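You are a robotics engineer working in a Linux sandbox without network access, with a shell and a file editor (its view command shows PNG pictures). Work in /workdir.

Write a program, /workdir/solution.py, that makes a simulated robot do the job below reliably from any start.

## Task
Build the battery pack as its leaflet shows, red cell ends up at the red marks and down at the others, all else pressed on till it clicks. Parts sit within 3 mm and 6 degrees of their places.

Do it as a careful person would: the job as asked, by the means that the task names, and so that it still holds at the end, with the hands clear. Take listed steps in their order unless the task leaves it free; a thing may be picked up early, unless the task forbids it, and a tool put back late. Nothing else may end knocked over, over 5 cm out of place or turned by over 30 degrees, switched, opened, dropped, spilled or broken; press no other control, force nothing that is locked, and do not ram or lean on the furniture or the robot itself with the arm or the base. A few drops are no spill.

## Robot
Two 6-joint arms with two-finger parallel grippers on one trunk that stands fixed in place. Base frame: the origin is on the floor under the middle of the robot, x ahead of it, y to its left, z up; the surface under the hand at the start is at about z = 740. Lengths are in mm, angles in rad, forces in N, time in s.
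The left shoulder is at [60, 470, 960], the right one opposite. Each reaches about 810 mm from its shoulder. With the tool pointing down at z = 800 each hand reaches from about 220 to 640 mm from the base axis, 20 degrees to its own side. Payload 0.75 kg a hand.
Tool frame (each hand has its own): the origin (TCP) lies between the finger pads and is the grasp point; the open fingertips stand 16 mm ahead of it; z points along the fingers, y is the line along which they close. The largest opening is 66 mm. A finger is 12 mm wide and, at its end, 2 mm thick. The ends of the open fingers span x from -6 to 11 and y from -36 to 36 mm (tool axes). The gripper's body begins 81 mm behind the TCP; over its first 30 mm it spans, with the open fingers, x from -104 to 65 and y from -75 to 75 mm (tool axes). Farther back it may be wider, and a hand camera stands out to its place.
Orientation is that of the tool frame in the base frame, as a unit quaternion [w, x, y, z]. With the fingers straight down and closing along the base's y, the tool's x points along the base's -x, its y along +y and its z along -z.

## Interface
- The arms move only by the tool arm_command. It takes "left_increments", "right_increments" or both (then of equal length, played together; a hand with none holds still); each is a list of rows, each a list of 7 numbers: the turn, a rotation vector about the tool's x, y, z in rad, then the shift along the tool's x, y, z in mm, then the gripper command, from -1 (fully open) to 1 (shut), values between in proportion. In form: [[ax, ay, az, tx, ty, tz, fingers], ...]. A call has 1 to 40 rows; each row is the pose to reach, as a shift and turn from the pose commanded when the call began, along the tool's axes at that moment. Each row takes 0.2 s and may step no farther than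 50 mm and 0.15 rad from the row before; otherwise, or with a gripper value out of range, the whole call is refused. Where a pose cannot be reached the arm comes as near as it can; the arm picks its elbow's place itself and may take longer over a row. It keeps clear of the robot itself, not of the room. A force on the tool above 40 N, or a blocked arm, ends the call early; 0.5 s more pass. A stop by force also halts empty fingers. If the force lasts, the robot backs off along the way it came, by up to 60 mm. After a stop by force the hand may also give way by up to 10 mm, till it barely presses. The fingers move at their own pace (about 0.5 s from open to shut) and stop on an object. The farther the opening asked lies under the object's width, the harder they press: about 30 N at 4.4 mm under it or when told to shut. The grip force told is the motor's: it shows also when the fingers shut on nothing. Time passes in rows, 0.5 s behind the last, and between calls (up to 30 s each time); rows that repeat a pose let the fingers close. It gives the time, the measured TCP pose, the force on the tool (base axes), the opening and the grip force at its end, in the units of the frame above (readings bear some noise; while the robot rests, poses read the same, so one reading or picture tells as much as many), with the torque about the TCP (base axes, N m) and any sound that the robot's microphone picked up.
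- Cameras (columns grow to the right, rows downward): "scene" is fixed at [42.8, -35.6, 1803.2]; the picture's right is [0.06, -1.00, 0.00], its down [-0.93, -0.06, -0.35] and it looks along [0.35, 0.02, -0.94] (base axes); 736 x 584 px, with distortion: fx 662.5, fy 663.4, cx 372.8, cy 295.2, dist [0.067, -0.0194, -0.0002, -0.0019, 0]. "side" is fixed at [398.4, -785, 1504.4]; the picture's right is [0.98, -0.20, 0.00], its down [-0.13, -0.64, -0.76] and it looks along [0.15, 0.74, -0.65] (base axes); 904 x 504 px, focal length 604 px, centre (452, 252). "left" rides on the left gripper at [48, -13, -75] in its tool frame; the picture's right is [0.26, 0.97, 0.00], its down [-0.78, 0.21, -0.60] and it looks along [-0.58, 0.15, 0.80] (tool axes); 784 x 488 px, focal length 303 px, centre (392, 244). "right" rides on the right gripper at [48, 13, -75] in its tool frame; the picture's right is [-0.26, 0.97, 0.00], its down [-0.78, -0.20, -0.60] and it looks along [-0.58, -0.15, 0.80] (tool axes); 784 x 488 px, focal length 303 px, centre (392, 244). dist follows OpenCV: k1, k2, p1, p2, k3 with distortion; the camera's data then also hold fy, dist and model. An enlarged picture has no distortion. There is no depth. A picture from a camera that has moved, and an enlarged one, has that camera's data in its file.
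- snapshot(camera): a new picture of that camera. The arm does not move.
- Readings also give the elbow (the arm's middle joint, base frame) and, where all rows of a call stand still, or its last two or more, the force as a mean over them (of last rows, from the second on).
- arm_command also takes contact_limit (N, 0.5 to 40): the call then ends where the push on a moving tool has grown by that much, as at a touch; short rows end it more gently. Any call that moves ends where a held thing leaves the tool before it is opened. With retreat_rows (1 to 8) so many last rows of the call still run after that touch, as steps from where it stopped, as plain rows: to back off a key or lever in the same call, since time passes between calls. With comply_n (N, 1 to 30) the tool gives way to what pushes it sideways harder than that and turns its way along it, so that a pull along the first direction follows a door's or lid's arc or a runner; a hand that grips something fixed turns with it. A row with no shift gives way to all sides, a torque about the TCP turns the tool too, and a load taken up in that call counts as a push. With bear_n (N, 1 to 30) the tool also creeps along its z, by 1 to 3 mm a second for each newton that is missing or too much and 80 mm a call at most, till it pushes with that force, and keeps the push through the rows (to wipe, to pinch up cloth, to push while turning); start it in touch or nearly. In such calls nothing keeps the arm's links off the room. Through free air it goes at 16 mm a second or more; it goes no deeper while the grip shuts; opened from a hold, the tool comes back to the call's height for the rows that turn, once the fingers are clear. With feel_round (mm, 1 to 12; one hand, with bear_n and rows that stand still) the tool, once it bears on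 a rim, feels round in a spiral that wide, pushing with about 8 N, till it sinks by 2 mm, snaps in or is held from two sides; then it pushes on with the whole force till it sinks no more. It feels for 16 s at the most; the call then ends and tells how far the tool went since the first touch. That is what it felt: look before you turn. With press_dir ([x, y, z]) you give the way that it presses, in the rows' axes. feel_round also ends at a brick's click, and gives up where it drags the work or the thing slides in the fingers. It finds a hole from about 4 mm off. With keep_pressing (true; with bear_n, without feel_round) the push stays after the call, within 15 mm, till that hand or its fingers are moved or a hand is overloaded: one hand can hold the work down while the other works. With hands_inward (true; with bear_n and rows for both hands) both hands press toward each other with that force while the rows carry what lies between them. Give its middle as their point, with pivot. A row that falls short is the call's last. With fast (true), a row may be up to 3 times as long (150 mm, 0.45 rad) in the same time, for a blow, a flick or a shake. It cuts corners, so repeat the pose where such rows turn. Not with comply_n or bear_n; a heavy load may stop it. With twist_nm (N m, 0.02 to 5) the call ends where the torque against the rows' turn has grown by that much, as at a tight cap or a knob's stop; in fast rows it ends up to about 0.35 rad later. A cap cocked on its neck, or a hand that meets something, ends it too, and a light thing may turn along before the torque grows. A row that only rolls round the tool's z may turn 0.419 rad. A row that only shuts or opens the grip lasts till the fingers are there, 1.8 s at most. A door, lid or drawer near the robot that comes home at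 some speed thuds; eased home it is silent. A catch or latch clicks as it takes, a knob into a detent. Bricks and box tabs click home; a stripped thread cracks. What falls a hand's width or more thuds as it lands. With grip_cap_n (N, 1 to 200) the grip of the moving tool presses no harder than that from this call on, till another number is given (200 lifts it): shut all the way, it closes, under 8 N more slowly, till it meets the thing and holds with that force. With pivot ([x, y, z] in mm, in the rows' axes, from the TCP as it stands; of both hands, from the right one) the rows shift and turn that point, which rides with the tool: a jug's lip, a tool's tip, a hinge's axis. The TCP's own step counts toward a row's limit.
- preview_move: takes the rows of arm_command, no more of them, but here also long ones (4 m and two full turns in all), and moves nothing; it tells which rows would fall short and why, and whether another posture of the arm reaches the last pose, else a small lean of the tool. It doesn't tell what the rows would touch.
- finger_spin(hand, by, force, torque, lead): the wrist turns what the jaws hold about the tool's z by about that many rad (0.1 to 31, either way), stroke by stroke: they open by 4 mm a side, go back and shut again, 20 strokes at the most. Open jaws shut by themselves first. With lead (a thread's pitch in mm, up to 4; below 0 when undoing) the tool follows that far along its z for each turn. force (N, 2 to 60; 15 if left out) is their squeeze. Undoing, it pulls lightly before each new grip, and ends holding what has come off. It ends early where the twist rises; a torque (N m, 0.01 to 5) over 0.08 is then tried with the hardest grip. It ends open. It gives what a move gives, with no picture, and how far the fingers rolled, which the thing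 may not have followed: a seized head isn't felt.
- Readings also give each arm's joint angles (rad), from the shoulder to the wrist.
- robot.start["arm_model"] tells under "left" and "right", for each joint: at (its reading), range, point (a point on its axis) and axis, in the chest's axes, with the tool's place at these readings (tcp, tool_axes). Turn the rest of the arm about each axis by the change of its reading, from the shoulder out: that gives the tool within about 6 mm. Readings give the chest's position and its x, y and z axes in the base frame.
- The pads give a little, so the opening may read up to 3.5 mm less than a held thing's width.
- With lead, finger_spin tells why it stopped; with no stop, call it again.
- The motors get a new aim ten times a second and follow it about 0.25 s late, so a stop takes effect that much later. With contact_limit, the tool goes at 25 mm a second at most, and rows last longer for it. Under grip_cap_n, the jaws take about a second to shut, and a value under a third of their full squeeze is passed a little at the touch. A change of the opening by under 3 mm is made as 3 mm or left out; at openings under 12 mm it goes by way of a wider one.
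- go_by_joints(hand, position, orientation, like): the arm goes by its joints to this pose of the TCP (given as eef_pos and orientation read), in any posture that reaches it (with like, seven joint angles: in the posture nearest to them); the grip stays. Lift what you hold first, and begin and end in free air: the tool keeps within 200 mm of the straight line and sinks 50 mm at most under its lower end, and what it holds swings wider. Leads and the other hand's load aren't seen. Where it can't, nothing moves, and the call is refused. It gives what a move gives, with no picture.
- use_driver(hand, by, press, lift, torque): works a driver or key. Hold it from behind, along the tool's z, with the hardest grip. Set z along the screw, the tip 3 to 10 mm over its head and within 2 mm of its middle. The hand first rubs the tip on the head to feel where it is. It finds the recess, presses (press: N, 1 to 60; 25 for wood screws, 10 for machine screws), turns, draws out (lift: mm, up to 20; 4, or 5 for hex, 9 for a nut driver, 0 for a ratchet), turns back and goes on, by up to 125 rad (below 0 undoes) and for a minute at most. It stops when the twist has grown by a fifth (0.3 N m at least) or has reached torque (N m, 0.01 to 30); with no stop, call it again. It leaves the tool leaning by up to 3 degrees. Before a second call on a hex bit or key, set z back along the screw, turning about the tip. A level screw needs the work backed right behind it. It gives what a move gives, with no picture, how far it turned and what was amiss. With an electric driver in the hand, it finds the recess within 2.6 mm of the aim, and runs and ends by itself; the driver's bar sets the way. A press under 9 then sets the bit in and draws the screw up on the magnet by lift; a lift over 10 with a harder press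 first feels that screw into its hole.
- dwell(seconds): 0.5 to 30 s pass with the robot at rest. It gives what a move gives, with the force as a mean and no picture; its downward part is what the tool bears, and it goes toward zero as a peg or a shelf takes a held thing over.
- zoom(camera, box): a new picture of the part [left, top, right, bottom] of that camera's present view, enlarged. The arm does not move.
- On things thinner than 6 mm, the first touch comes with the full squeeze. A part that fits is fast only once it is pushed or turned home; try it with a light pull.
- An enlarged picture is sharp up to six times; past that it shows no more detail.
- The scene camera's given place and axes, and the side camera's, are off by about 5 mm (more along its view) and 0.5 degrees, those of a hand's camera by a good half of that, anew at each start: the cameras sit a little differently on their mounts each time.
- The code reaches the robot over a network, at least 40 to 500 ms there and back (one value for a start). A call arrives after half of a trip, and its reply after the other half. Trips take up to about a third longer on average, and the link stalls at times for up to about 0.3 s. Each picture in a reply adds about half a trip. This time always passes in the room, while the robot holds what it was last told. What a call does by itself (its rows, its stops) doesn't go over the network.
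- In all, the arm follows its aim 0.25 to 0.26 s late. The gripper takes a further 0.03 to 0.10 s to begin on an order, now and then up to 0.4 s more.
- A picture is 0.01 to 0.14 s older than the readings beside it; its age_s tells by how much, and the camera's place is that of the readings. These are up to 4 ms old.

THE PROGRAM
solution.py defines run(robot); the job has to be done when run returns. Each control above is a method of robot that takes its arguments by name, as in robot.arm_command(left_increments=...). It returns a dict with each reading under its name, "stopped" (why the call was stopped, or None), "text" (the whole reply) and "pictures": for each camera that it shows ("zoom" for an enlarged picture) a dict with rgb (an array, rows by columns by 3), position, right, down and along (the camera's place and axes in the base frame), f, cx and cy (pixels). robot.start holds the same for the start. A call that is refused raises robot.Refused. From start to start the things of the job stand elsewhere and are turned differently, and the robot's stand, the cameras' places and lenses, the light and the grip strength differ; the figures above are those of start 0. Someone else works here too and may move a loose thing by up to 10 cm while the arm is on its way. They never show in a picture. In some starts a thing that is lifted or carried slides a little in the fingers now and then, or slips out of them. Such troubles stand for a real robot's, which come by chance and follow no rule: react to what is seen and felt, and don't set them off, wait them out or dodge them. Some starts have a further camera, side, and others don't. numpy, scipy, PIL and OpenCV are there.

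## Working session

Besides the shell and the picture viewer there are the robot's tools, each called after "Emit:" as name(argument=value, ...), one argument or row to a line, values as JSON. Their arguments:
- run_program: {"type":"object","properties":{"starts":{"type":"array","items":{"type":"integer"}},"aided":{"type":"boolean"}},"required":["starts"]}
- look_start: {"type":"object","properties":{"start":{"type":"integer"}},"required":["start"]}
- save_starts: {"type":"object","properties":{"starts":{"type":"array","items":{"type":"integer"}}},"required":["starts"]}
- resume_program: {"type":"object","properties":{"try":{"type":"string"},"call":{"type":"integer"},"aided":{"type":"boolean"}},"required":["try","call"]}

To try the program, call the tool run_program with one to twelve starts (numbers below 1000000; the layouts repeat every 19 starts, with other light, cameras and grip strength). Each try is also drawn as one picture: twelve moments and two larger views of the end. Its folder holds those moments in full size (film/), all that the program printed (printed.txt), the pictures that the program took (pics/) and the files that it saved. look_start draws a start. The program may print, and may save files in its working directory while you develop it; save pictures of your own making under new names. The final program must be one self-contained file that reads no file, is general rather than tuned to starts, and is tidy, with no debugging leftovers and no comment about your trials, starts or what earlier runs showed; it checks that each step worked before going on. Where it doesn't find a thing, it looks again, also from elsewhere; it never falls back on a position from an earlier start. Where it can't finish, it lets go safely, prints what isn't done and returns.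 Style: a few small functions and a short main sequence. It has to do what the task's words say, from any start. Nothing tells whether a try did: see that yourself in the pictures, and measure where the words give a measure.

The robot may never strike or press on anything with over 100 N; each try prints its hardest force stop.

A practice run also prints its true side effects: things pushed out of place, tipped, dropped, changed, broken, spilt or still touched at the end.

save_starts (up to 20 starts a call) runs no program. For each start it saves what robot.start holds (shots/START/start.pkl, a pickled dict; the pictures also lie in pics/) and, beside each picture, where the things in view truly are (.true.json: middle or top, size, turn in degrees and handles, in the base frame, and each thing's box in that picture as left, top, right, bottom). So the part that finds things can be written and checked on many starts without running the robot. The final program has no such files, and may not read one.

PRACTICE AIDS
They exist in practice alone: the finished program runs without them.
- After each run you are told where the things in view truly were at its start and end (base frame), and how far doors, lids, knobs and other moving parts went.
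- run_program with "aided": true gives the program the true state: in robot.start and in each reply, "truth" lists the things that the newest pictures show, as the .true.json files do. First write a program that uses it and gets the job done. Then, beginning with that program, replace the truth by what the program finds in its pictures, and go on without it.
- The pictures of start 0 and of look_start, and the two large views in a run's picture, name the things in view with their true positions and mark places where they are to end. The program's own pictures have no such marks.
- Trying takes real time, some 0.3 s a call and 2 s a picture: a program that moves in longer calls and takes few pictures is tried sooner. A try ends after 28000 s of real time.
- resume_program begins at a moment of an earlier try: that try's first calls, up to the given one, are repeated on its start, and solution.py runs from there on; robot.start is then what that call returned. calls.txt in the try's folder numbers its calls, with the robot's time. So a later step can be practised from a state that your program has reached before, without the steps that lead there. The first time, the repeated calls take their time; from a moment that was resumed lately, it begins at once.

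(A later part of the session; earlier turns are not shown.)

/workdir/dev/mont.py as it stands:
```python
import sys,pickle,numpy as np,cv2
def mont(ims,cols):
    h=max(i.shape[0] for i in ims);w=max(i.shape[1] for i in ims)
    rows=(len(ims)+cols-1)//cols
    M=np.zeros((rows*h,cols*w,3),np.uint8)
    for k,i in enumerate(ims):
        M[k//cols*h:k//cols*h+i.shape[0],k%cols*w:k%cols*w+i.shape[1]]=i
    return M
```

```bash
cd /workdir; cat src/g_job.py
```

```text
# ---------------------------------------------------------------- what is where

STEPS = ([(CELL, shift(x, y, 36.5)) for x, y in HOLES if x % 42 == 0]
         + [(CELL, shift(x, y, 36.5) @ ON_HEAD) for x, y in HOLES if x % 42]
         + [(BOARD, shift(z=70)), (FUSE, shift(-34, 0, 82.1)), (BLOCK, shift(0, 0, 82.1)), (GAUGE, shift(34, 0, 82.1)),
            (LID, shift(z=44.3)), (BUTTON, shift(-54, 0, 100.7)), (BUTTON, shift(54, 0, 100.7))])
BASES = {CELL: HOLDER, BOARD: HOLDER, FUSE: BOARD, BLOCK: BOARD, GAUGE: BOARD, LID: HOLDER, BUTTON: LID}
HIGH_GROUND = np.maximum(TRUNK, MAT + 85)


class Bench:
    """The arms, the holder with what is built onto it, and the loose parts."""

    def __init__(self, robot):
        self.robot, self.link = robot, Link(robot)
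        self.arms = [Arm(self.link, "left"), Arm(self.link, "right")]
        self.survey, self.stands, self.built, self.loose = None, NOTHING, [], []
        self.failed, self.doubts = [], []  # tool poses that did not work, and things that were not where they seemed

    def things(self, *without):
        return [thing for thing in [self.holder] + self.built + self.loose if thing not in without]

    def heights(self, *without):
        return with_shape(self.survey.fixed, shapes(self.things(*without))) if self.survey else HIGH_GROUND

    def room(self, *without):
        return Room(self.arms, self.heights(*without), self.failed)

    def other(self, arm):
        return self.arms[arm is self.arms[0]]

    def base(self, kind):
        return next(thing for thing in self.things() if thing.kind is BASES[kind])

    def pack(self):
        """The holder with all that is built onto it, in the holder's frame."""
        return shapes([self.holder] + self.built).at(inv(self.holder.T))

    def move_pack(self, move):
        for thing in [self.holder] + self.built:
            thing.T = move @ thing.T

    def level_pack(self):
        self.move_pack(level(self.holder.T) @ inv(self.holder.T))

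    def park(self, *arms):
        for arm in arms:
            arm.travel(arm.home, self.heights())
            if arm.opening != NARROW:
                arm.set_fingers(NARROW)

    def get_ready(self):
        """Find the holder, and calibrate the arms and the scene camera on it."""
        self.park(*self.arms)
        survey = Survey(panorama(self.robot), np.eye(4))
        found = survey.find(HOLDER, 1, [])
        if not found:
            raise Setback("the holder is not in sight")
        self.holder, seen = found[0], level(found[0].T)
        calibrate(self.arms, self.holder, np.maximum(survey.fixed, HIGH_GROUND))
        self.correction, self.site = self.holder.T @ inv(seen), self.holder.T
        self.take_stock()
        self.stands = sum((STANDS.at(thing.T) for thing in self.loose if thing.kind is BOARD), NOTHING)
        self.survey.fixed = with_shape(self.survey.fixed, self.stands)

    def missing(self, kind):
        return sum(step[0] is kind for step in STEPS) - sum(thing.kind is kind for thing in self.things())

    def search(self, least=.8):
        """Look for the missing parts in the survey's view. Tells whether all are found."""
        for kind in PARTS:
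            self.loose += self.survey.find(kind, self.missing(kind), self.things(), self.doubts, least)
        return not any(map(self.missing, PARTS))

    def search_by_hand(self):
        """Look for the missing parts with the hands' cameras; failing that, make do with what the scene hints at."""
        scene = self.survey.view
        for arm in self.arms:
            for x in (480, 630, 330):
                spot = np.array([x, 170 * arm.side, MAT])
                arm.travel(facing(spot, 0, (x - 300) / 10 * DEG, 0, 200), np.maximum(self.heights(), HIGH_GROUND))
                self.survey.see(arm.look(spot, 115))
                if self.search():
                    return self.park(arm)
            self.park(arm)
        self.survey.see(scene)
        self.search(.5)

    def take_stock(self):
        """Look over the table for the pack and for all parts that are not yet in it."""
        self.survey = Survey(panorama(self.robot), self.correction)
        self.survey.fixed = with_shape(self.survey.fixed, self.stands)
        self.level_pack()
        pack, T = self.pack(), self.holder.T
        view = self.survey.view.around(self.holder.middle(), 200)
        turned = [T @ pose(Z * a * DEG) for a in range(-45, 46, 5)]
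        here, there = (best_fit(match_resting(view, pack, guesses, radius, 1)) for guesses, radius in (([T], 5), (turned, 120)))
        if there[1] > here[1] + .1:
            self.move_pack(level(there[0]) @ inv(self.holder.T))
        before, self.loose = self.loose, [thing for thing in self.loose if thing.perched]
        self.search()
        heights = self.heights()
        for thing in before:  # what is missing may lie on the pack, if it was last over it
            if self.missing(thing.kind) and not thing.perched and norm((thing.middle() - self.holder.middle())[:2]) < 65:
                thing.T = raised(thing.T, -max(clearance(thing.T[None], thing.kind.corners, heights)[0], 0))
                if thing not in self.doubts:
                    thing.perched = True
                    self.loose.append(thing)
        if any(map(self.missing, PARTS)):
            self.search_by_hand()

    # ---- choosing moves

    def barred(self, *things):
        """Where nothing is to be laid down: round the holder's own place, behind it, and near these things."""
        along, across, _ = np.moveaxis(apply(inv(self.site), np.dstack([GRID, GRID[..., 0] * 0])), -1, 0)
        barred = (abs(along) < 105) & (across > -50)
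        for thing in things:
            barred |= norm(GRID - thing.middle()[:2], axis=2) < 150
        return barred

    def plan(self, things, goal):
        """The best move that brings one of these parts to the goal, or nearer to it."""
        kind = things[0].kind
        there = self.room(*(thing for thing in things if thing.perched or kind is HOLDER)).rate(kind, goal, slack=kind.drop)
        plans = [Plan(self.arms, thing, self.room(thing).rate(kind, thing.T, there.best().max(0) > NEVER), there)
                 for thing in things]
        for thing in things:
            if max(plan.score for plan in plans) < 3:
                plans.append(relay(thing, self.room(thing), self.barred(), there))
        return max(plans, key=lambda plan: plan.score)

    def blockers(self, thing):
        """The things that have to go before a part can be taken."""
        def ease(*without):
            return self.room(thing, *without).ways_to_take(thing).scores.max()
        near = [other for other in [self.holder] * (not self.built) + self.loose
                if other is not thing and norm(other.middle() - thing.middle()) < 220]
        enough = min(ease(*near) - .4, 1.2)
        for other in list(near):
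            if ease(*(t for t in near if t is not other)) >= enough:
                near.remove(other)
        return near

    def make_way(self, thing):
        """The moves that take away something that bars the way to a part."""
        return [relay(other, self.room(other), self.barred(thing)) for other in self.blockers(thing) if other is not self.holder]

    def cut_off(self):
        """The parts that the grown pack would bar the way to."""
        later = Room(self.arms, with_shape(self.survey.fixed, box(130, 54, 0, 108).at(self.site)))
        bare = Room(self.arms, self.survey.fixed)
        return [thing for thing in self.loose if norm(thing.middle() - self.site[:3, 3]) < 200
                and later.ways_to_take(thing).scores.max() < min(1.2, bare.ways_to_take(thing).scores.max() - .4)]

    def lookouts(self, arm, tool, thing, place):
        """Two poses from which the other hand sees a part over its place, and keeps clear of the hand that works there.

        The first adds most to what that hand sees itself, the second to what the first sees.
        """
        watcher, spot, lift = self.other(arm), place[:3, 3] + 25 * Z, thing.kind.gates[0] + 4
        poses = np.array([facing(spot, watcher.heading(spot) + watcher.side * a * DEG, lean * DEG, 0, far + norm(thing.kind.size) / 3)
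                          for a, lean, far in itertools.product(range(30, -61, -15), (35, 48), (138, 178, 228))])
        busy = cKDTree(np.vstack([apply(raised(tool, height), HAND) for height in (0, 40, 80)]))
        apart = np.array([busy.query(apply(T, HAND))[0].min() for T in poses])
        good = (watcher.ease(poses) > 0) & (clearance(poses, HAND, grown(self.heights(), 8)) > 15)
        poses = poses[good & (apart >= min(45, apart[good].max(initial=0)))]
        if not len(poses):
            raise Setback("there is no place to watch from")
        points = apply(raised(place, lift), thing.kind.shape.edges[::9, :3])
        points = points[points[:, 2] < points[:, 2].min() + 22]
        screen = (GRIPPER + fingers(arm.width())).at(raised(tool, lift)) + shapes(self.built)
        eyes = (poses @ watcher.mount)[:, :3, 3]
        merits = np.array([2 * np.mean(~hidden(points, eye, screen.solids)) for eye in eyes]) - norm(eyes - spot, axis=1) / 200
        first = (merits + norm(np.cross(unit(eyes - spot), unit((tool @ arm.mount)[:3, 3] - spot)), axis=1)).argmax()
        second = (merits + 1.5 * norm(np.cross(unit(eyes - spot), unit(eyes[first] - spot)), axis=1)).argmax()
        return [poses[first], poses[second]]

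    # ---- looking from near by

    def surroundings(self, thing):
        """What may hide some of a loose part: the other things, and the ring that a cell may stand in."""
        in_ring = thing.kind is CELL and abs(thing.T[2, 2]) > .9 and heights_at(grown(self.survey.fixed, 8), thing.middle()) > MAT
        return shapes(self.things(thing)) + (RING.at(shift(*thing.middle()[:2], MAT)) if in_ring else NOTHING)

    def locate(self, thing, view):
        """Find a part in a hand camera's view: as it lay, lying otherwise, or leaning. Tells how well it fits."""
        kind, middle = thing.kind, thing.middle()
        view.screen += self.surroundings(thing)
        ground = heights_at(self.survey.ground, middle)
        fits = [best_fit(fit for T in [thing.T] + [thing.T @ pose(Z * np.pi)] * (kind is LID)
                         for fit in match_resting(view, kind.shape, [T], 12, 3))]
        for rest in kind.rests * kind.small:
            fits += match_resting(view, kind.shape, [kind.lying(turn, *middle[:2], ground) for turn in yaws(kind, rest)], 15, 3)
        if kind.stand:
            fits += match_resting(view, kind.shape, [kind.lying(level(thing.T), *middle[:2], ground)], 15, 3)
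        if best_fit(fits)[1] < (.85 if kind.small else .58):
            fits += [(T, quality - .07) for T, quality in match_leaning(view, thing)]
        under = [self.base(kind)] + self.built * (kind is LID) if thing.perched else []
        filled = with_shape(0 * self.survey.ground, shapes(self.things(thing, *under)))
        T, quality = best_fit(((T, quality * (clearance(T[None], kind.core, filled)[0] > 0)) for T, quality in fits), .04)
        if quality > .45:
            thing.T = kind.nearest_turn(T, thing.T)
        return quality

    def screen(self, views, things):
        """Tell the views of both hands what may hide things from them. The first view is the working hand's."""
        views[0].screen = views[0].fingers + shapes(things)
        for view in views[1:]:
            view.screen = views[0].screen + views[0].gripper + view.fingers

    def find_pack(self, views):
        """Correct the pack's place by views of it. Tells whether they show it there, and not a hole or two farther on."""
        self.screen(views, self.loose)
        pack, T = self.pack(), self.holder.T
        guesses = [T] + sweep(views, pack, [level(T) @ pose(Z * a * DEG) for a in range(-6, 7, 2)], 15, 2)
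        found, quality, _ = best_fit((refine(views, pack, G, level(G), ON_THE_MAT) for G in guesses), .08)
        rivals = [refine(views, pack, G, G, ON_THE_MAT)[1] for G in (level(found) @ shift(x) for x in (-42, -21, 21, 42))]
        if quality < max(.3, max(rivals) - .08):
            return False
        self.move_pack(found @ inv(T))
        return True

    def find_part(self, views, thing, play):
        """Fit a part that is thought to be at its pose, but may have moved within some play."""
        self.screen(views, self.things(thing))
        shape, T, (guesses, axes, info) = thing.kind.shape, thing.T, play
        singles = [refine([view], shape, G, T, info, (4, 2.5, 1.6, 1))[0]
                   for view in views for G in sweep([view], shape, guesses, 10, 2, axes)]
        guesses = [T] + sweep(views, shape, guesses, 10, 3, axes) + singles
        thing.T, quality, _ = best_fit((refine(views, shape, G, T, info) for G in guesses), .02)
        return quality

    def sight(self, views, thing, play):
        """Find a part and the pack under it in views from both hands. Gives the share of the part's edges found."""
        base, prior = self.base(thing.kind), thing.T
        if not self.find_pack(views):
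            return 0
        self.find_part([views[0], views[-1]], thing, play)
        self.screen(views, self.things(thing, base))
        pair = [Thing(base.kind, base.T), thing]
        upright = level(self.holder.T) @ inv(self.holder.T) @ base.T
        share = line_up(views, pair, [(upright, ON_THE_MAT), (prior, play[2])])
        self.move_pack(pair[0].T @ inv(base.T))
        if thing.kind is LID and thing.T[2, 3] < MAT + 70:
            self.find_plugs(views[0], thing)
        return share

    def find_plugs(self, view, lid):
        """Take the pack to be where the lid's windows show the plugs, as these have to pass through them."""
        view.screen, offsets = view.fingers + lid.shape(), []
        info = spread(np.array([.3, .3, 2]), np.array([2, 2, .1]))
        for plug in (thing for thing in self.built if thing.kind in (BLOCK, GAUGE)):
            guesses = [plug.T] + sweep([view], plug.kind.shape, [plug.T], 6, 2)
            T, quality, _ = best_fit(refine([view], plug.kind.shape, G, plug.T, info) for G in guesses)
            offsets += [T[:2, 3] - plug.T[:2, 3]] * int(quality > .58)
        self.move_pack(shift(*np.mean(offsets or [(0, 0)], 0)))


ON_THE_MAT = spread(np.array([.4, .4, 3]), np.array([4, 4, 1]))


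def red_on_top(view, cell):
    """Whether a view shows an upright cell's top as red."""
    ring = np.float32(view.project(cell.top() + circle(12, 0)))
    red, green, _ = cv2.remap(view.rgb, ring[None], None, cv2.INTER_LINEAR)[0].T
    return np.mean(red > 1.5 * green + 5) > .4


def in_fingers(tool, T):
    """The play of a part held at T: the poses it may have turned to, the ways it may slide, and how sure its pose is."""
    tip = apply(tool, TIP)
    turned = [pose(tool[:3, 1] * a * DEG, tip) @ pose(at=-tip) @ T for a in range(-36, 37, 3)]
    return turned, tool[:3, [0, 2]].T, spread(np.array([3, 12, 3]), np.array([6, 1.5, 6]), tool[:3, :3])


def in_seat(T):
    """The play of a part that was let go at T: it may lean or stand proud."""
    leaning = [T @ pose(axis * a * DEG) for axis in (X, Y) for a in (0, -12, -6, 6, 12)]
    return leaning, (T[:3, 1], Z), spread(6, np.array([3, 3, 6]))
```

```bash
cd /workdir; cat dev/lib.py; cat dev/head.py dev/x0.py; ls runs/037_start159 runs/037_start159/pics | head -80; cat runs/037_start159/printed.txt | head -40
```

```text
import sys,glob,json,pickle,time
sys.path.insert(0,'/workdir/dev')
from mont import mont
for _f in sorted(glob.glob('/workdir/src/*.py')): exec(compile(open(_f).read(),_f,'exec'))
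np.set_printoptions(suppress=True,linewidth=200,precision=2)
def rundir(n): return sorted(glob.glob('/workdir/runs/%03d_*'%n))[0]
def pic(run,n):
    f=glob.glob(rundir(run)+'/pics/%03d_*.png'%n)[0];p=json.load(open(f[:-4]+'.json'));p['rgb']=cv2.imread(f)[:,:,::-1].copy();return p
def draw(view,items,gamma=.7,text='',sc=1,crop=None):
    im=(255*(view.rgb[:,:,::-1]/255)**gamma).astype(np.uint8).copy()
    if sc!=1: im=cv2.resize(im,None,fx=sc,fy=sc,interpolation=cv2.INTER_CUBIC if sc>1 else cv2.INTER_AREA)
    for k,(shape,T) in enumerate(items):
        _,uv,n,l=view.edges(shape,T);t=n@[[0,-1],[1,0]]*l[:,None]*.25
        for a,b in zip(uv-t,uv+t): cv2.line(im,tuple((((a+.5)*sc-.5)*16).astype(int)),tuple((((b+.5)*sc-.5)*16).astype(int)),[(255,0,255),(0,255,0),(255,255,0),(0,0,255)][k%4],1,cv2.LINE_AA,4)
    if crop is not None:
        u,v=(view.project(crop[0])*sc).astype(int);r=crop[1];im=np.pad(im,((r,r),(r,r),(0,0)));u=np.clip(u,0,im.shape[1]-2*r);v=np.clip(v,0,im.shape[0]-2*r);im=im[v:v+2*r,u:u+2*r].copy()
    cv2.putText(im,text,(5,18),0,.55,(0,0,255),2)
    return im
def show(ims,cols,name='a'): cv2.imwrite('/workdir/v/%s.png'%name,mont(ims,cols))
def fmt(T): v=twist(T);return '%s %s'%((v[:3]/DEG).round(1),v[3:].round(1))
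def rdir(n,s=None): return sorted(glob.glob('/workdir/runs/%03d_*%s'%(n,'' if s is None else 'start%d*'%s)))[0]
def rpic(d,n):
    f=glob.glob(d+'/pics/%03d_*.png'%n)[0];p=json.load(open(f[:-4]+'.json'));p['rgb']=cv2.imread(f)[:,:,::-1].copy();return p
KINDS={k.name:k for k in(HOLDER,LID,BOARD,CELL,BLOCK,FUSE,GAUGE,BUTTON)}
import types
def runviews(d,state):
    """calibrated hand views of a run: {picture number: View}"""
    L=pickle.load(open(d+'/log.pkl','rb'));S=pickle.load(open(state,'rb'));st=pickle.load(open('/workdir/shots/0/start.pkl','rb'));arms={}
    link=Link(types.SimpleNamespace(start=st))
    for h,a in zip(('left','right'),S['arms']):
        arm=Arm(link,h);arm.__dict__.update(a);arms[h]=arm
    out={};files=sorted(glob.glob(d+'/pics/*_zoom.png'),key=lambda f:int(f.split('/')[-1].split('_')[0]))[-sum(l[1]=='zoom' for l in L):];files=dict(zip([l[4] for l in L if l[1]=='zoom'],files))
    for n,name,k,r,m in L:
        if 'left_width' in r: link.reply=r
        if name=='zoom' and k['camera'] in arms:
            a=arms[k['camera']];p=rpic(d,int(files[m].split('/')[-1].split('_')[0]));v=View(p,a.camera(p,a.joints()),fingers(a.width()).at(a.tool()));v.fingers=v.screen;v.gripper=GRIPPER.at(a.tool());v.tool=v.T@inv(a.mount@untwist(a.errors[6:]));v.hand=a.hand;v.m=m;out[m]=v
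    return out
def zooms(d):
    L=pickle.load(open(d+'/log.pkl','rb'));files=sorted(glob.glob(d+'/pics/*_zoom.png'),key=lambda f:int(f.split('/')[-1].split('_')[0]));ms=[l[4] for l in L if l[1]=='zoom'];return dict(zip(ms[::-1],files[::-1]))


# ================= dev
import pickle, time
LOG=[];NOW=[0];real_run=run
class Spy:
    def __init__(s,r,n=0): s.r=r;s.start=r.start;s.Refused=r.Refused;s.n=n;s.m=0
    def __getattr__(s,name):
        def f(**k):
            s.m+=1
            try: r=getattr(s.r,name)(**k)
            except s.Refused as e: LOG.append((s.n,'refused '+name,k,dict(text=str(e)),s.m));log('refused',name,str(e)[:100]);raise
            s.n+=1;LOG.append((s.n,name,k,{a:b for a,b in r.items() if a!='pictures'},s.m));NOW[0]=r.get('t',NOW[0])
            if r.get('stopped') or 'out of reach' in r['text']: log('!! stopped',name,r.get('stopped'),'reach'*('out of reach' in r['text']))
            if 'heard:' in r['text']: log('   heard',r['text'].partition('heard:')[2].split('\n')[0][:50])
            return r
        return f
np.set_printoptions(suppress=True,linewidth=200,precision=1)
def fmt(T): v=twist(T);return '%s %s'%((v[:3]/DEG).round(1),v[3:].round(1))
def desc(T): return 'lean%.0f head%.0f cam%s tiltY%.0f'%(np.degrees(np.arccos(-T[2,2])),np.degrees(np.arctan2(T[1,2],T[0,2])),'up' if T[2,0]>.2 else 'dn' if T[2,0]<-.2 else 'side',np.degrees(np.arcsin(T[2,1])))
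KINDS={k.name:k for k in(HOLDER,LID,BOARD,CELL,BLOCK,FUSE,GAUGE,BUTTON)}
def save(job,plan=None):
    pk=lambda ts:[(t.kind.name,t.T) for t in ts]
    d=dict(n=job.robot.n,arms=[{k:v for k,v in a.__dict__.items() if k in('errors','opening','aim','mount')} for a in job.arms],holder=job.holder.T,built=pk(job.built),loose=pk(job.loose),
       correction=job.correction,site=job.site)
    if plan: d['plan']=dict(plan.__dict__,arm=job.arms.index(plan.arm),thing=job.things().index(plan.thing))
    else: d['survey']={k:getattr(job.survey,k) for k in('ground','fixed','table')}
    pickle.dump(d,open('state%d.pkl'%d['n'],'wb'))
def load(robot,path):
    import types
    d=pickle.load(open(path,'rb'));robot.n=d['n'];job=Job.__new__(Job);job.robot=robot;job.arms=[];job.failed=[];job.doubts=[];job.stands=NOTHING
    st=pickle.load(open('/workdir/shots/0/start.pkl','rb'))
    job.link=Link(types.SimpleNamespace(start=st));job.link.robot=robot
    for h,a in zip(('left','right'),d['arms']):
        arm=Arm(job.link,h);arm.__dict__.update(a);job.arms.append(arm)
    r=robot.start if 'left_width' in robot.start else robot.r.dwell(seconds=.5)
    if r is not robot.start: robot.n+=1
    job.link.reply=r
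    up=lambda ts:[Thing(KINDS[n],T) for n,T in ts]
    job.holder=Thing(HOLDER,d['holder']);job.built=up(d['built']);job.loose=up(d['loose']);job.correction=d['correction'];job.site=d.get('site',d['holder']);job.survey=types.SimpleNamespace(**d['survey'])
    return job
def dev_main(robot): real_run(robot)
def run(robot):
    robot=Spy(robot)
    try: dev_main(robot)
    except Exception:
        import traceback;t=traceback.format_exc();log(t);print(t.strip().split('\n')[-1][:150])
    finally: pickle.dump(LOG,open('log.pkl','wb'))
def overlay(view,items,text=''):
    im=(255*(view.rgb[:,:,::-1]/255)**.7).astype(np.uint8).copy();keep=view.screen
    for k,(shape,T,screen) in enumerate(items):
        view.screen=keep if screen is None else screen
        _,uv,n,l=view.edges(shape,T);t=n@[[0,-1],[1,0]]*l[:,None]*.2
        for a,b in zip(uv-t,uv+t): cv2.line(im,tuple((a*16).astype(int)),tuple((b*16).astype(int)),[(255,0,255),(0,255,0),(255,255,0)][k%3],1,cv2.LINE_AA,4)
    view.screen=keep;cv2.putText(im,'%d %s'%(view.m,text),(5,18),0,.6,(0,0,255),2);cv2.imwrite('o%03d.jpg'%view.m,im)
def log(*a):
    with open('dev.txt','a') as f: f.write(' '.join(map(str,(LOG[-1][0] if LOG else '','%ds'%NOW[0],*a)))+'\n')
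def wrap(cls,name,after,before=None):
    f=getattr(cls,name)
    def g(*a,**k):
        n0=len(LOG);b=before(*a,**k) if before else None
        try: r=f(*a,**k)
        except Setback as e: log(name,'SETBACK',e);raise
        after(r,b if before else len(LOG)-n0,*a,**k);return r
    setattr(cls,name,g)
def _take(p,n,job,*a): log('TAKEN',p.thing.kind.name,p.arm.hand,'final' if p.final else 'relay','%.1f'%p.score,'w',p.width,p.arm.width(),desc(p.start@p.grip),p.start[:3,3].round(),'->',desc(p.end@p.grip),p.end[:3,3].round(),'tip',apply(p.grip,TIP));save(job,p)
wrap(Job,'take',_take)
def _look(r,n,arm,*a): r.m=LOG[-1][4]
wrap(Arm,'look',_look)
wrap(Arm,'sink',lambda r,n,arm,miss,point,drop,rough:open('sink.txt','a').write('%s %s %s drop %.1f %s F %s %s\n'%(LOG[-1][0],miss[:3]/DEG,miss[3:],drop,'R'*bool(rough),arm.read('ft_force'),arm.link.reply.get('heard',''))))
wrap(Arm,'lower',lambda r,n,arm,T,point=TIP,*a,**k:log('   lower',n,arm.miss(T,point)[:3]/DEG,arm.miss(T,point)[3:],arm.read('ft_force')))
def _press(r,n,arm,T,point,pace):
    ls=[l[3] for l in LOG[len(LOG)-n:] if 't' in l[3]];p=np.array(ls[-1][arm.hand+'_eef_pos'])
    log('   press',n,'F',max(l[arm.hand+'_ft_force'][2] for l in ls),'miss',arm.miss(T,point)[:3]/DEG,arm.miss(T,point)[3:])
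    open('sink.txt','a').write('%s press '%LOG[-1][0]+' '.join('%s%.0f'%(np.array(l[arm.hand+'_eef_pos'])-p,l[arm.hand+'_ft_force'][2]) for l in ls)+'\n')
wrap(Arm,'press',_press)
def _locate(r,T,job,thing,view): log('  locate',thing.kind.name,'q%.2f'%r,thing.middle(),'moved',between(T,thing.T,thing.kind.middle)*[57,57,57,1,1,1],[view.m]);overlay(view,[(thing.kind.shape,thing.T,None)],'locate')
wrap(Job,'locate',_locate,lambda job,thing,view:thing.T)
def _sight(r,b,job,views,thing,*a):
    base=job.base(thing.kind)
    log('  sight q%.2f'%r,'part',between(b[0],thing.T,thing.kind.middle)*[57,57,57,1,1,1],'pack',between(b[1],job.holder.T,HOLDER.middle)*[57,57,57,1,1,1],[v.m for v in views])
    pickle.dump(dict(views=[(v.m,T) for v,T in zip(views,b[2])],hands=[(a.tool(),a.width()) for a in job.arms],holder=b[1],kind=thing.kind.name,T=b[0],args=a,n=len(job.built),back=[v.back for v in views],after=(thing.T,job.holder.T,[v.T for v in views])),open('sight%d.pkl'%views[0].m,'wb'))
    for v in views: overlay(v,[(thing.kind.shape,v.back@thing.T,v.screen+base.shape()),(base.kind.shape,base.T,v.screen+thing.shape())],'sight')
wrap(Job,'sight',_sight,lambda job,views,thing,*a:(thing.T,job.holder.T,[v.T for v in views]))
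wrap(Job,'inspect',lambda r,n,job,arm,thing,seat,*a:log('  inspect',fmt(inv(job.holder.T@seat)@thing.T)))
wrap(Job,'push_home',lambda r,n,job,thing:log('  PUSHED',r.hand,desc(r.tool())))
wrap(Job,'confirm',lambda r,n,job,arm,thing,*a:log('BUILT',len(job.built),thing.kind.name))
wrap(Job,'lay_down',lambda r,n,job,p:log('LAID',p.thing.kind.name,p.thing.middle()))
def _stock(r,n,job): log('STOCK holder',fmt(job.holder.T),*['%s%s'%(t.kind.name[:2],t.middle().round().astype(int)) for t in job.loose]);save(job)
wrap(Job,'take_stock',_stock)
_cal=calibrate
def calibrate(arms,holder,heights):
    try: _cal(arms,holder,heights)
    except Setback as e: log('calibrate SETBACK',e);raise
    log('CALIBRATED',*[a.errors*np.r_[[57.3]*9,1,1,1] for a in arms],fmt(holder.T))
wrap(Job,'search_by_hand',lambda r,n,job:log('SEARCHED',[job.missing(k) for k in PARTS]),lambda job:log('SEARCH',[job.missing(k) for k in PARTS]))
wrap(Job,'find_plugs',lambda r,T,job,view,lid:log('  plugs',(job.holder.T-T)[:2,3],'lid',fmt(inv(job.holder.T@STEPS[-3][1])@lid.T)),lambda job,view,lid:job.holder.T)
for _n in('insert','fit','put_away','clear_the_back','get_ready'): wrap(Job,_n,lambda *a,**k:0)

runs/037_start159:
calls.txt
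dev.txt
film
film.png
log.pkl
pics
printed.txt
solution.py

runs/037_start159/pics:
000_left.json
000_left.png
000_right.json
000_right.png
000_scene.json
000_scene.png
000_side.json
000_side.png
008_scene.json
008_scene.png
009_zoom.json
009_zoom.png
010_zoom.json
010_zoom.png
011_zoom.json
011_zoom.png
012_zoom.json
012_zoom.png
013_zoom.json
013_zoom.png
014_zoom.json
014_zoom.png
015_zoom.json
015_zoom.png
016_zoom.json
016_zoom.png
017_zoom.json
017_zoom.png
018_zoom.json
018_zoom.png
019_zoom.json
019_zoom.png
020_zoom.json
020_zoom.png
024_zoom.json
024_zoom.png
028_zoom.json
028_zoom.png
031_zoom.json
031_zoom.png
036_zoom.json
036_zoom.png
041_zoom.json
041_zoom.png
046_zoom.json
046_zoom.png
051_zoom.json
051_zoom.png
056_zoom.json
056_zoom.png
063_zoom.json
063_zoom.png
066_zoom.json
066_zoom.png
070_zoom.json
070_zoom.png
075_zoom.json
075_zoom.png
078_zoom.json
078_zoom.png
082_zoom.json
082_zoom.png
086_zoom.json
086_zoom.png
091_zoom.json
091_zoom.png
095_scene.json
095_scene.png
096_zoom.json
setback: the right camera's views of the holder disagree
setback: the right camera's views of the holder disagree
setback: the right camera's views of the holder disagree
setback: the right camera's views of the holder disagree
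not done: cell, cell, cell, cell, cell, cell, cell, cell, cell, cell, board, fuse, terminal block, gauge, lid, button, button
```

```bash
cd /workdir; sed -n '1,/^def calibration_poses/p' src/e_arm.py
```

```text
# ---------------------------------------------------------------- the arms

UPPER, FORE, WRIST = np.array([60., 0, 300]), 300, 199.7
LOW = np.array([-3.05, -1.81, .04, -3.05, -1.83, -3.05])
HIGH = np.array([3.05, 1.22, 3.1, 3.05, 2.19, 3.05])
FLANGE = ON_X[:3, :3]
STIFFNESS = np.array([100, 280, 250, 62, 100, 12])  # of the joints, N m per rad
SAG = .011  # how far the shoulder hangs under its aim, at most, on the way down
DROOP = np.array([0, .015, 0, 0, 0, 0])  # how far the joints end under their aims after a swing, at least
PATIENCE = 7  # how far the aim sinks without the tool before that counts as held up
FIRM = 34  # the hardest push, in N
WEIGHTS = np.array([30, 30, 30, 1, 1, 1])  # of turns against shifts


def about(axis, angles):
    return Rotation.from_rotvec(np.multiply.outer(angles, axis).reshape(-1, 3)).as_matrix().reshape(np.shape(angles) + (3, 3))


def hand_pose(at, heading, lean, roll=0):
    """A tool that leans from straight down toward a heading; with no roll the camera is on its lower side."""
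    return pose(about(Z, heading) @ about(Y, np.pi - lean) @ about(Z, roll), at)


def facing(point, heading, lean, roll, distance):
    """A tool that points at a point from some way off; its camera then sees the point clear of the fingers."""
    return hand_pose(point, heading, lean, roll) @ shift(z=-distance)


def aimed(T, point):
    """A tool pose turned about the wrist till it points at a point."""
    wrist = apply(T, -WRIST * Z)
    return pose(np.cross(T[:3, 2], unit(point - wrist)), wrist) @ pose(at=-wrist) @ T


def fingers(width):
    def ring(z, x0, x1, y0, y1):
        return rect(x1 - x0, y1 - y0, z) + [(x0 + x1) / 2, (y0 + y1 + width) / 2, 0]
    middle = ring(-25, -18, 21, 3.8, 17.5)
    finger = solid(middle, ring(16, -1.4, 8.65, 0, 1.5)) + solid(ring(-76, -20, 20, 5, 26), ring(-48, -27, 27, 5, 27), middle)
    return finger + finger.at(np.diag([1, -1, 1, 1]))


def lattice(*spans):
    return np.array(list(itertools.product(*(np.linspace(a, b, 2 + int((b - a) / (8 if b == 75 else 20))) for a, b in spans))))


HOUSING = [((-20, 19), (-75, 75), (-99, -76)), ((-115, -38), (-22, 22), (-140, -97)),
           ((35, 65), (-26, 26), (-93, -70)), ((-38, 38), (-35, 35), (-220, -110))]
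GRIPPER = sum((box(x1 - x0, y1 - y0, *z).at(shift((x0 + x1) / 2)) for (x0, x1), (y0, y1), z in HOUSING), NOTHING)
BODY = np.vstack([lattice(*spans) for spans in HOUSING])
HAND = np.vstack([BODY, fingers(66).corners()])
NARROW = 14  # the opening of a hand that looks


class Link:
    """The robot's latest readings, and how many parts it has heard click in and not pop out again."""

    def __init__(self, robot):
        self.robot, self.reply, self.clicks = robot, robot.start, 0

    def call(self, control, **arguments):
        """Use a control that gives readings. Tells whether it fell short."""
        self.reply = getattr(self.robot, control)(**arguments)
        heard = self.reply.get("heard", "")
        self.clicks += heard.count("snap") - heard.count("pop")
        return bool(self.reply["stopped"]) or "out of reach" in self.reply["text"]


class Arm:
    """One arm. Poses are true ones: the readings are corrected by what calibration found."""

    def __init__(self, link, hand):
        self.link, self.robot, self.hand, self.side = link, link.robot, hand, 1 if hand == "left" else -1
        self.shoulder = np.array([60, 470 * self.side, 960])
        self.errors = np.zeros(12)  # of the joints' zeros, then of the camera's mount
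        self.opening, self.load, self.halted = 66, NOTHING, False
        self.aim, self.lens = self.reading(), link.reply["pictures"][hand]
        self.mount = inv(self.aim) @ camera_pose(self.lens)
        self.home = hand_pose((290, 540 * self.side, 1000), 0, 0)

    def forward(self, q):
        q, s = np.moveaxis(q, -1, 0), -self.side
        upper = about(Z, s * q[0]) @ about(Y, q[1])
        fore = upper @ about(Y, q[2] - np.pi / 2)
        T = np.zeros(q.shape[1:] + (4, 4)) + np.eye(4)
        T[..., :3, :3] = fore @ about(X, s * q[3]) @ about(Y, q[4]) @ about(X, s * q[5]) @ FLANGE
        T[..., :3, 3] = self.shoulder + upper @ UPPER + FORE * fore[..., 0] + WRIST * T[..., :3, 2]
        return T

    def inverse(self, T):
        """Joint angles for tool poses, and by how many millimetres the arm could reach farther."""
        wrist, s, upper = T[..., :3, 3] - WRIST * T[..., :3, 2] - self.shoulder, -self.side, norm(UPPER)
        far = norm(wrist, axis=-1)
        waist, rise = np.arctan2(wrist[..., 1], wrist[..., 0]), np.arcsin(wrist[..., 2] / far)
        up, down = (np.arccos(((a * a + far * far - b * b) / (2 * a * far)).clip(-1, 1)) for a, b in ((upper, FORE), (FORE, upper)))
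        lift = np.arctan2(UPPER[2], UPPER[0]) - rise - up
        M = about(Y, rise - down) @ about(Z, -waist) @ T[..., :3, :3] @ FLANGE.T
        q = [s * waist, lift, down - rise - lift + np.pi / 2, s * np.arctan2(M[..., 1, 0], -M[..., 2, 0]),
             np.arccos(M[..., 0, 0].clip(-1, 1)), s * np.arctan2(M[..., 0, 1], M[..., 0, 2])]
        return np.stack(q, -1), upper + FORE - far

    def ease(self, T, margin=.08):
        """How far tool poses are from the arm's limits: 0 is just usable, 1 is comfortable. Margin is the room left for pressing."""
        q, spare = self.inverse(T)
        q = q - self.errors[:6]
        limits = np.minimum(q - LOW, HIGH - q).min(-1)
        return np.min([(spare - 6) / 35, (limits - margin) / .25, (q[..., 4] - .2) / .4], 0).clip(None, 1)

    def read(self, name):
        return self.link.reply[f"{self.hand}_{name}"]

    def reading(self):
        return pose(Rotation.from_quat(np.roll(self.read("orientation"), -1)).as_matrix(), self.read("eef_pos"))

    def joints(self):
        return np.delete(self.read("joint angles"), 2)

    def width(self):
        return self.read("width")

    def corrected(self, reading, q):
        return reading @ inv(self.forward(q)) @ self.forward(q + self.errors[:6])

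    def tool(self):
        return self.corrected(self.reading(), self.joints())

    def camera(self, picture, q):
        return self.corrected(camera_pose(picture) @ inv(self.mount), q) @ self.mount @ untwist(self.errors[6:])

    def look(self, point, radius):
        """An enlarged view of what is within some millimetres of a point."""
        whole = View(self.lens, self.tool() @ self.mount @ untwist(self.errors[6:]))
        half = (whole.size / whole.size[1] * max(radius * whole.scale(point) * 1.15, 41)).clip(None, whole.size / 2)
        middle = whole.project(point).clip(half, whole.size - half)
        frame = np.r_[middle - half, middle + half].astype(int).tolist()
        picture = self.robot.zoom(camera=self.hand, box=frame)["pictures"]["zoom"]
        view = View(picture, self.camera(picture, self.joints()), fingers(self.width()).at(self.tool()))
        view.picture, view.fingers, view.gripper = picture, view.screen, GRIPPER.at(self.tool())
        return view

    def heading(self, point):
        return np.arctan2(*(point - self.shoulder)[1::-1])

    def swing(self, q, tries=3):
        """Go by the joints, in halves where the robot refuses the whole way."""
        T = self.forward(q)
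        try:
            self.halted = self.link.call(
                "go_by_joints", hand=self.hand, position=T[:3, 3].tolist(), like=np.insert(q, 2, 0).tolist(),
                orientation=np.roll(Rotation.from_matrix(T[:3, :3]).as_quat(), 1).tolist())
        except self.robot.Refused:
            if not tries:
                raise Setback("the way is refused")
            self.swing((self.joints() + q) / 2, tries - 1)
            self.swing(q, tries - 1)
        self.aim = self.reading() if self.halted else T

    def settle(self):
        """Wait till the arm has stopped swaying."""
        for _ in range(4):
            before = self.read("eef_pos")
            self.link.call("dwell", seconds=.5)
            if norm(np.subtract(self.read("eef_pos"), before)) < 1.5:
                break

    def travel(self, T, heights):
        """Go to a pose in free air, by way of a higher one where the height map asks for it."""
        start, end = self.joints() + self.errors[:6], self.inverse(T)[0]
        offset = self.errors[:6] + DROOP
        if norm(twist(inv(self.aim) @ self.forward(end - offset))) < 1e-3:
            return
        points, heights = np.vstack([BODY, (fingers(self.opening) + self.load).corners()]), grown(heights, 8)

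        def margin(via):
            path = self.forward(np.vstack([np.linspace(start, via, 12), np.linspace(via, end, 12)]))
            room, ends = clearance(path, points, heights), norm(path[:, :3, 3] - path[[0, -1], None, :3, 3], axis=2)
            return min((room - (room[[0, -1], None] - 3 + ends / 7).min(0).clip(None, 35)).min(), 0)

        vias = [(start + end) / 2 - np.eye(6)[1] * lift for lift in (0, .1, .2, .3, .45)]
        via = max(vias, key=margin)
        for q in [end] if via is vias[0] else [via, end]:
            self.swing(q - offset)
            if self.halted:
                raise Setback(f"the {self.hand} arm was stopped on its way")
        self.settle()

    def glide(self, aim, step=30, hold=0, **options):
        """Command a straight move of at most step millimetres a row, with the fingers at the set opening."""
        move = twist(inv(self.aim) @ aim)
        count = min(int(max(norm(move[:3]) / .12, norm(move[3:]) / step)) + 1, 40 - hold)
        rows = [[*(move * min(k / count, 1)).tolist(), 1 - self.opening / 33] for k in range(1, count + hold + 1)]
        self.halted = self.link.call("arm_command", **{self.hand + "_increments": rows}, **options)
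        self.aim = self.reading() if self.halted else aim

    def move(self, T):
        """Go straight to a pose, without making up for friction."""
        self.glide(self.forward(self.inverse(T)[0] - self.errors[:6]))

    def set_fingers(self, opening):
        self.opening = min(opening, 66)
        self.glide(self.aim, hold=2)

    def grip(self, force):
        """Shut the fingers gently, so that a part settles between them, and then with up to this force."""
        self.opening = 0
        for cap in (4, force):
            self.glide(self.aim, hold=2, grip_cap_n=cap)

    def miss(self, T, point):
        return between(self.tool(), T, point)

    def levers(self, point):
        """How each joint turns the tool and shifts a point that rides with it."""
        poses = self.forward(self.joints() + self.errors[:6] + 1e-4 * np.eye(7)[:, :6])
        return np.array([between(poses[6], T, point) for T in poses[:6]]).T / 1e-4

    def bend(self, step):
        self.glide(self.forward(self.inverse(self.aim)[0] + step), 10)

    def sink(self, miss, point, drop, rough):
        """One step down. Shoulder and elbow never turn back, as friction would hold them; fine steps steer by the wrist alone."""
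        levers = self.levers(point)
        step = np.linalg.solve(levers, np.r_[np.zeros(5), -drop])
        slack = self.joints()[1] - self.inverse(self.aim)[0][1] - SAG
        if rough:
            least = np.minimum(step, 0) - [1, 0, 0, 1, 1, 1]
            step = lsq_linear(levers * WEIGHTS[:, None], np.r_[miss[:5], -drop] * WEIGHTS, (least, np.inf), "bvls").x
        elif norm(miss[3:5]) > .5:
            step += steering(levers, .7 * miss[3:5])
        elif slack < .003:
            return self.glide(raised(self.aim, -drop), 10)
        step[1] += max(slack, 0)
        self.bend(step)

    def lower(self, T, point=TIP, stop=0, gate=0, tolerance=.8):
        """Come down to some height over a pose, passing the gate's height only when well over the place.

        Gives the height left, which is more than asked where something holds the tool up.
        """
        waits = lost = 0
        for _ in range(50):
            miss = self.miss(T, point)
            left, side = -miss[5], norm(miss[3:5])
            held_up = lost > PATIENCE and self.read("ft_force")[2] > 5.5
            if left < stop + (2 if stop > gate else .6) or held_up or self.halted:
                break
            ahead = left - gate if left > gate - 2 else 2 * left
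            drop = min(max(ahead / 3, 2), left - stop + lost / 2, 20)
            if left < gate + .3 or lost > 4 and left < gate + 4:
                miss[:5] = 0
            elif left < gate + 4.5 and side > tolerance and waits < 8:
                drop, waits = 0, waits + 1
            self.sink(miss, point, drop, left > gate + (5 if norm(miss[:3]) > 1.5 * DEG else 18))
            sunk = left + self.miss(T, point)[5]
            lost = max(lost + drop - sunk, 0) / (1 + (sunk > 1))
        return -self.miss(T, point)[5]

    def press(self, T, point, pace):
        """Push straight down toward a pose, harder by pace newtons a step, till something clicks; then ease off.

        The soft arm is braced so that its force is upright while it is held up, and its way while it sinks.
        """
        lag, clicks = self.inverse(self.aim)[0] - self.joints(), self.link.clicks
        before, steered = self.miss(T, point), np.zeros(2)
        for _ in range(int(45 / pace)):
            miss, levers = self.miss(T, point), self.levers(point)
            if self.link.clicks > clicks or self.halted or self.read("ft_force")[2] > FIRM - pace or miss[5] > 4:
                break
            push = -pace * levers[5] / 1000 / STIFFNESS
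            slide = np.linalg.solve(levers, np.eye(6)[5] * (levers[5] @ push))
            sinking = np.clip((miss[5] - before[5]) / pace, 0, 1)
            steer = (steered + .5 * miss[3:5] * (norm(miss[3:5]) > .4)).clip(-3, 3) - steered
            self.bend(push + sinking * (slide - push) + steering(levers, steer))
            before, steered = miss, steered + steer
        self.glide(self.forward(self.joints() + lag), 20)

    def rise(self, height):
        """Go straight up: the shoulder's friction is taken up first, so that the tool does not stray."""
        self.glide(self.forward(self.joints() - [0, .035, .008, 0, 0, 0]), 12)
        self.glide(raised(self.aim, height), 12)


def steering(levers, sideways):
    """The turns of the wrist's joints that shift a point sideways."""
    return np.r_[0, 0, 0, np.linalg.lstsq(levers[:5, 3:] * WEIGHTS[:5, None], np.r_[0, 0, 0, sideways], rcond=None)[0]]


def between(now, T, point):
    """The turn, and the shift of a point that rides along, from one pose to another."""
    return np.r_[twist(T @ inv(now))[:3], apply(T, point) - apply(now, point)]


class Setback(Exception):
    """A step did not work out."""


def clearance(tools, points, heights):
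    """For each tool pose, how high the lowest of its points is over a height map."""
    to_grid = np.diag([.5, .5, 1, 1]) @ shift(*-GRID[0, 0])
    rows, points = np.float32(to_grid @ tools), np.float32(np.c_[points, np.ones(len(points))].T)
    lowest = [np.zeros(0)]
    for k in range(0, len(rows), 256):
        i, j, z = (rows[k:k + 256, axis] @ points for axis in range(3))
        lowest.append((z - cv2.remap(heights, j, i, cv2.INTER_NEAREST, borderMode=cv2.BORDER_REPLICATE)).min(1))
    return np.concatenate(lowest)


def calibration_poses(arm, point, heights, count=8):
```

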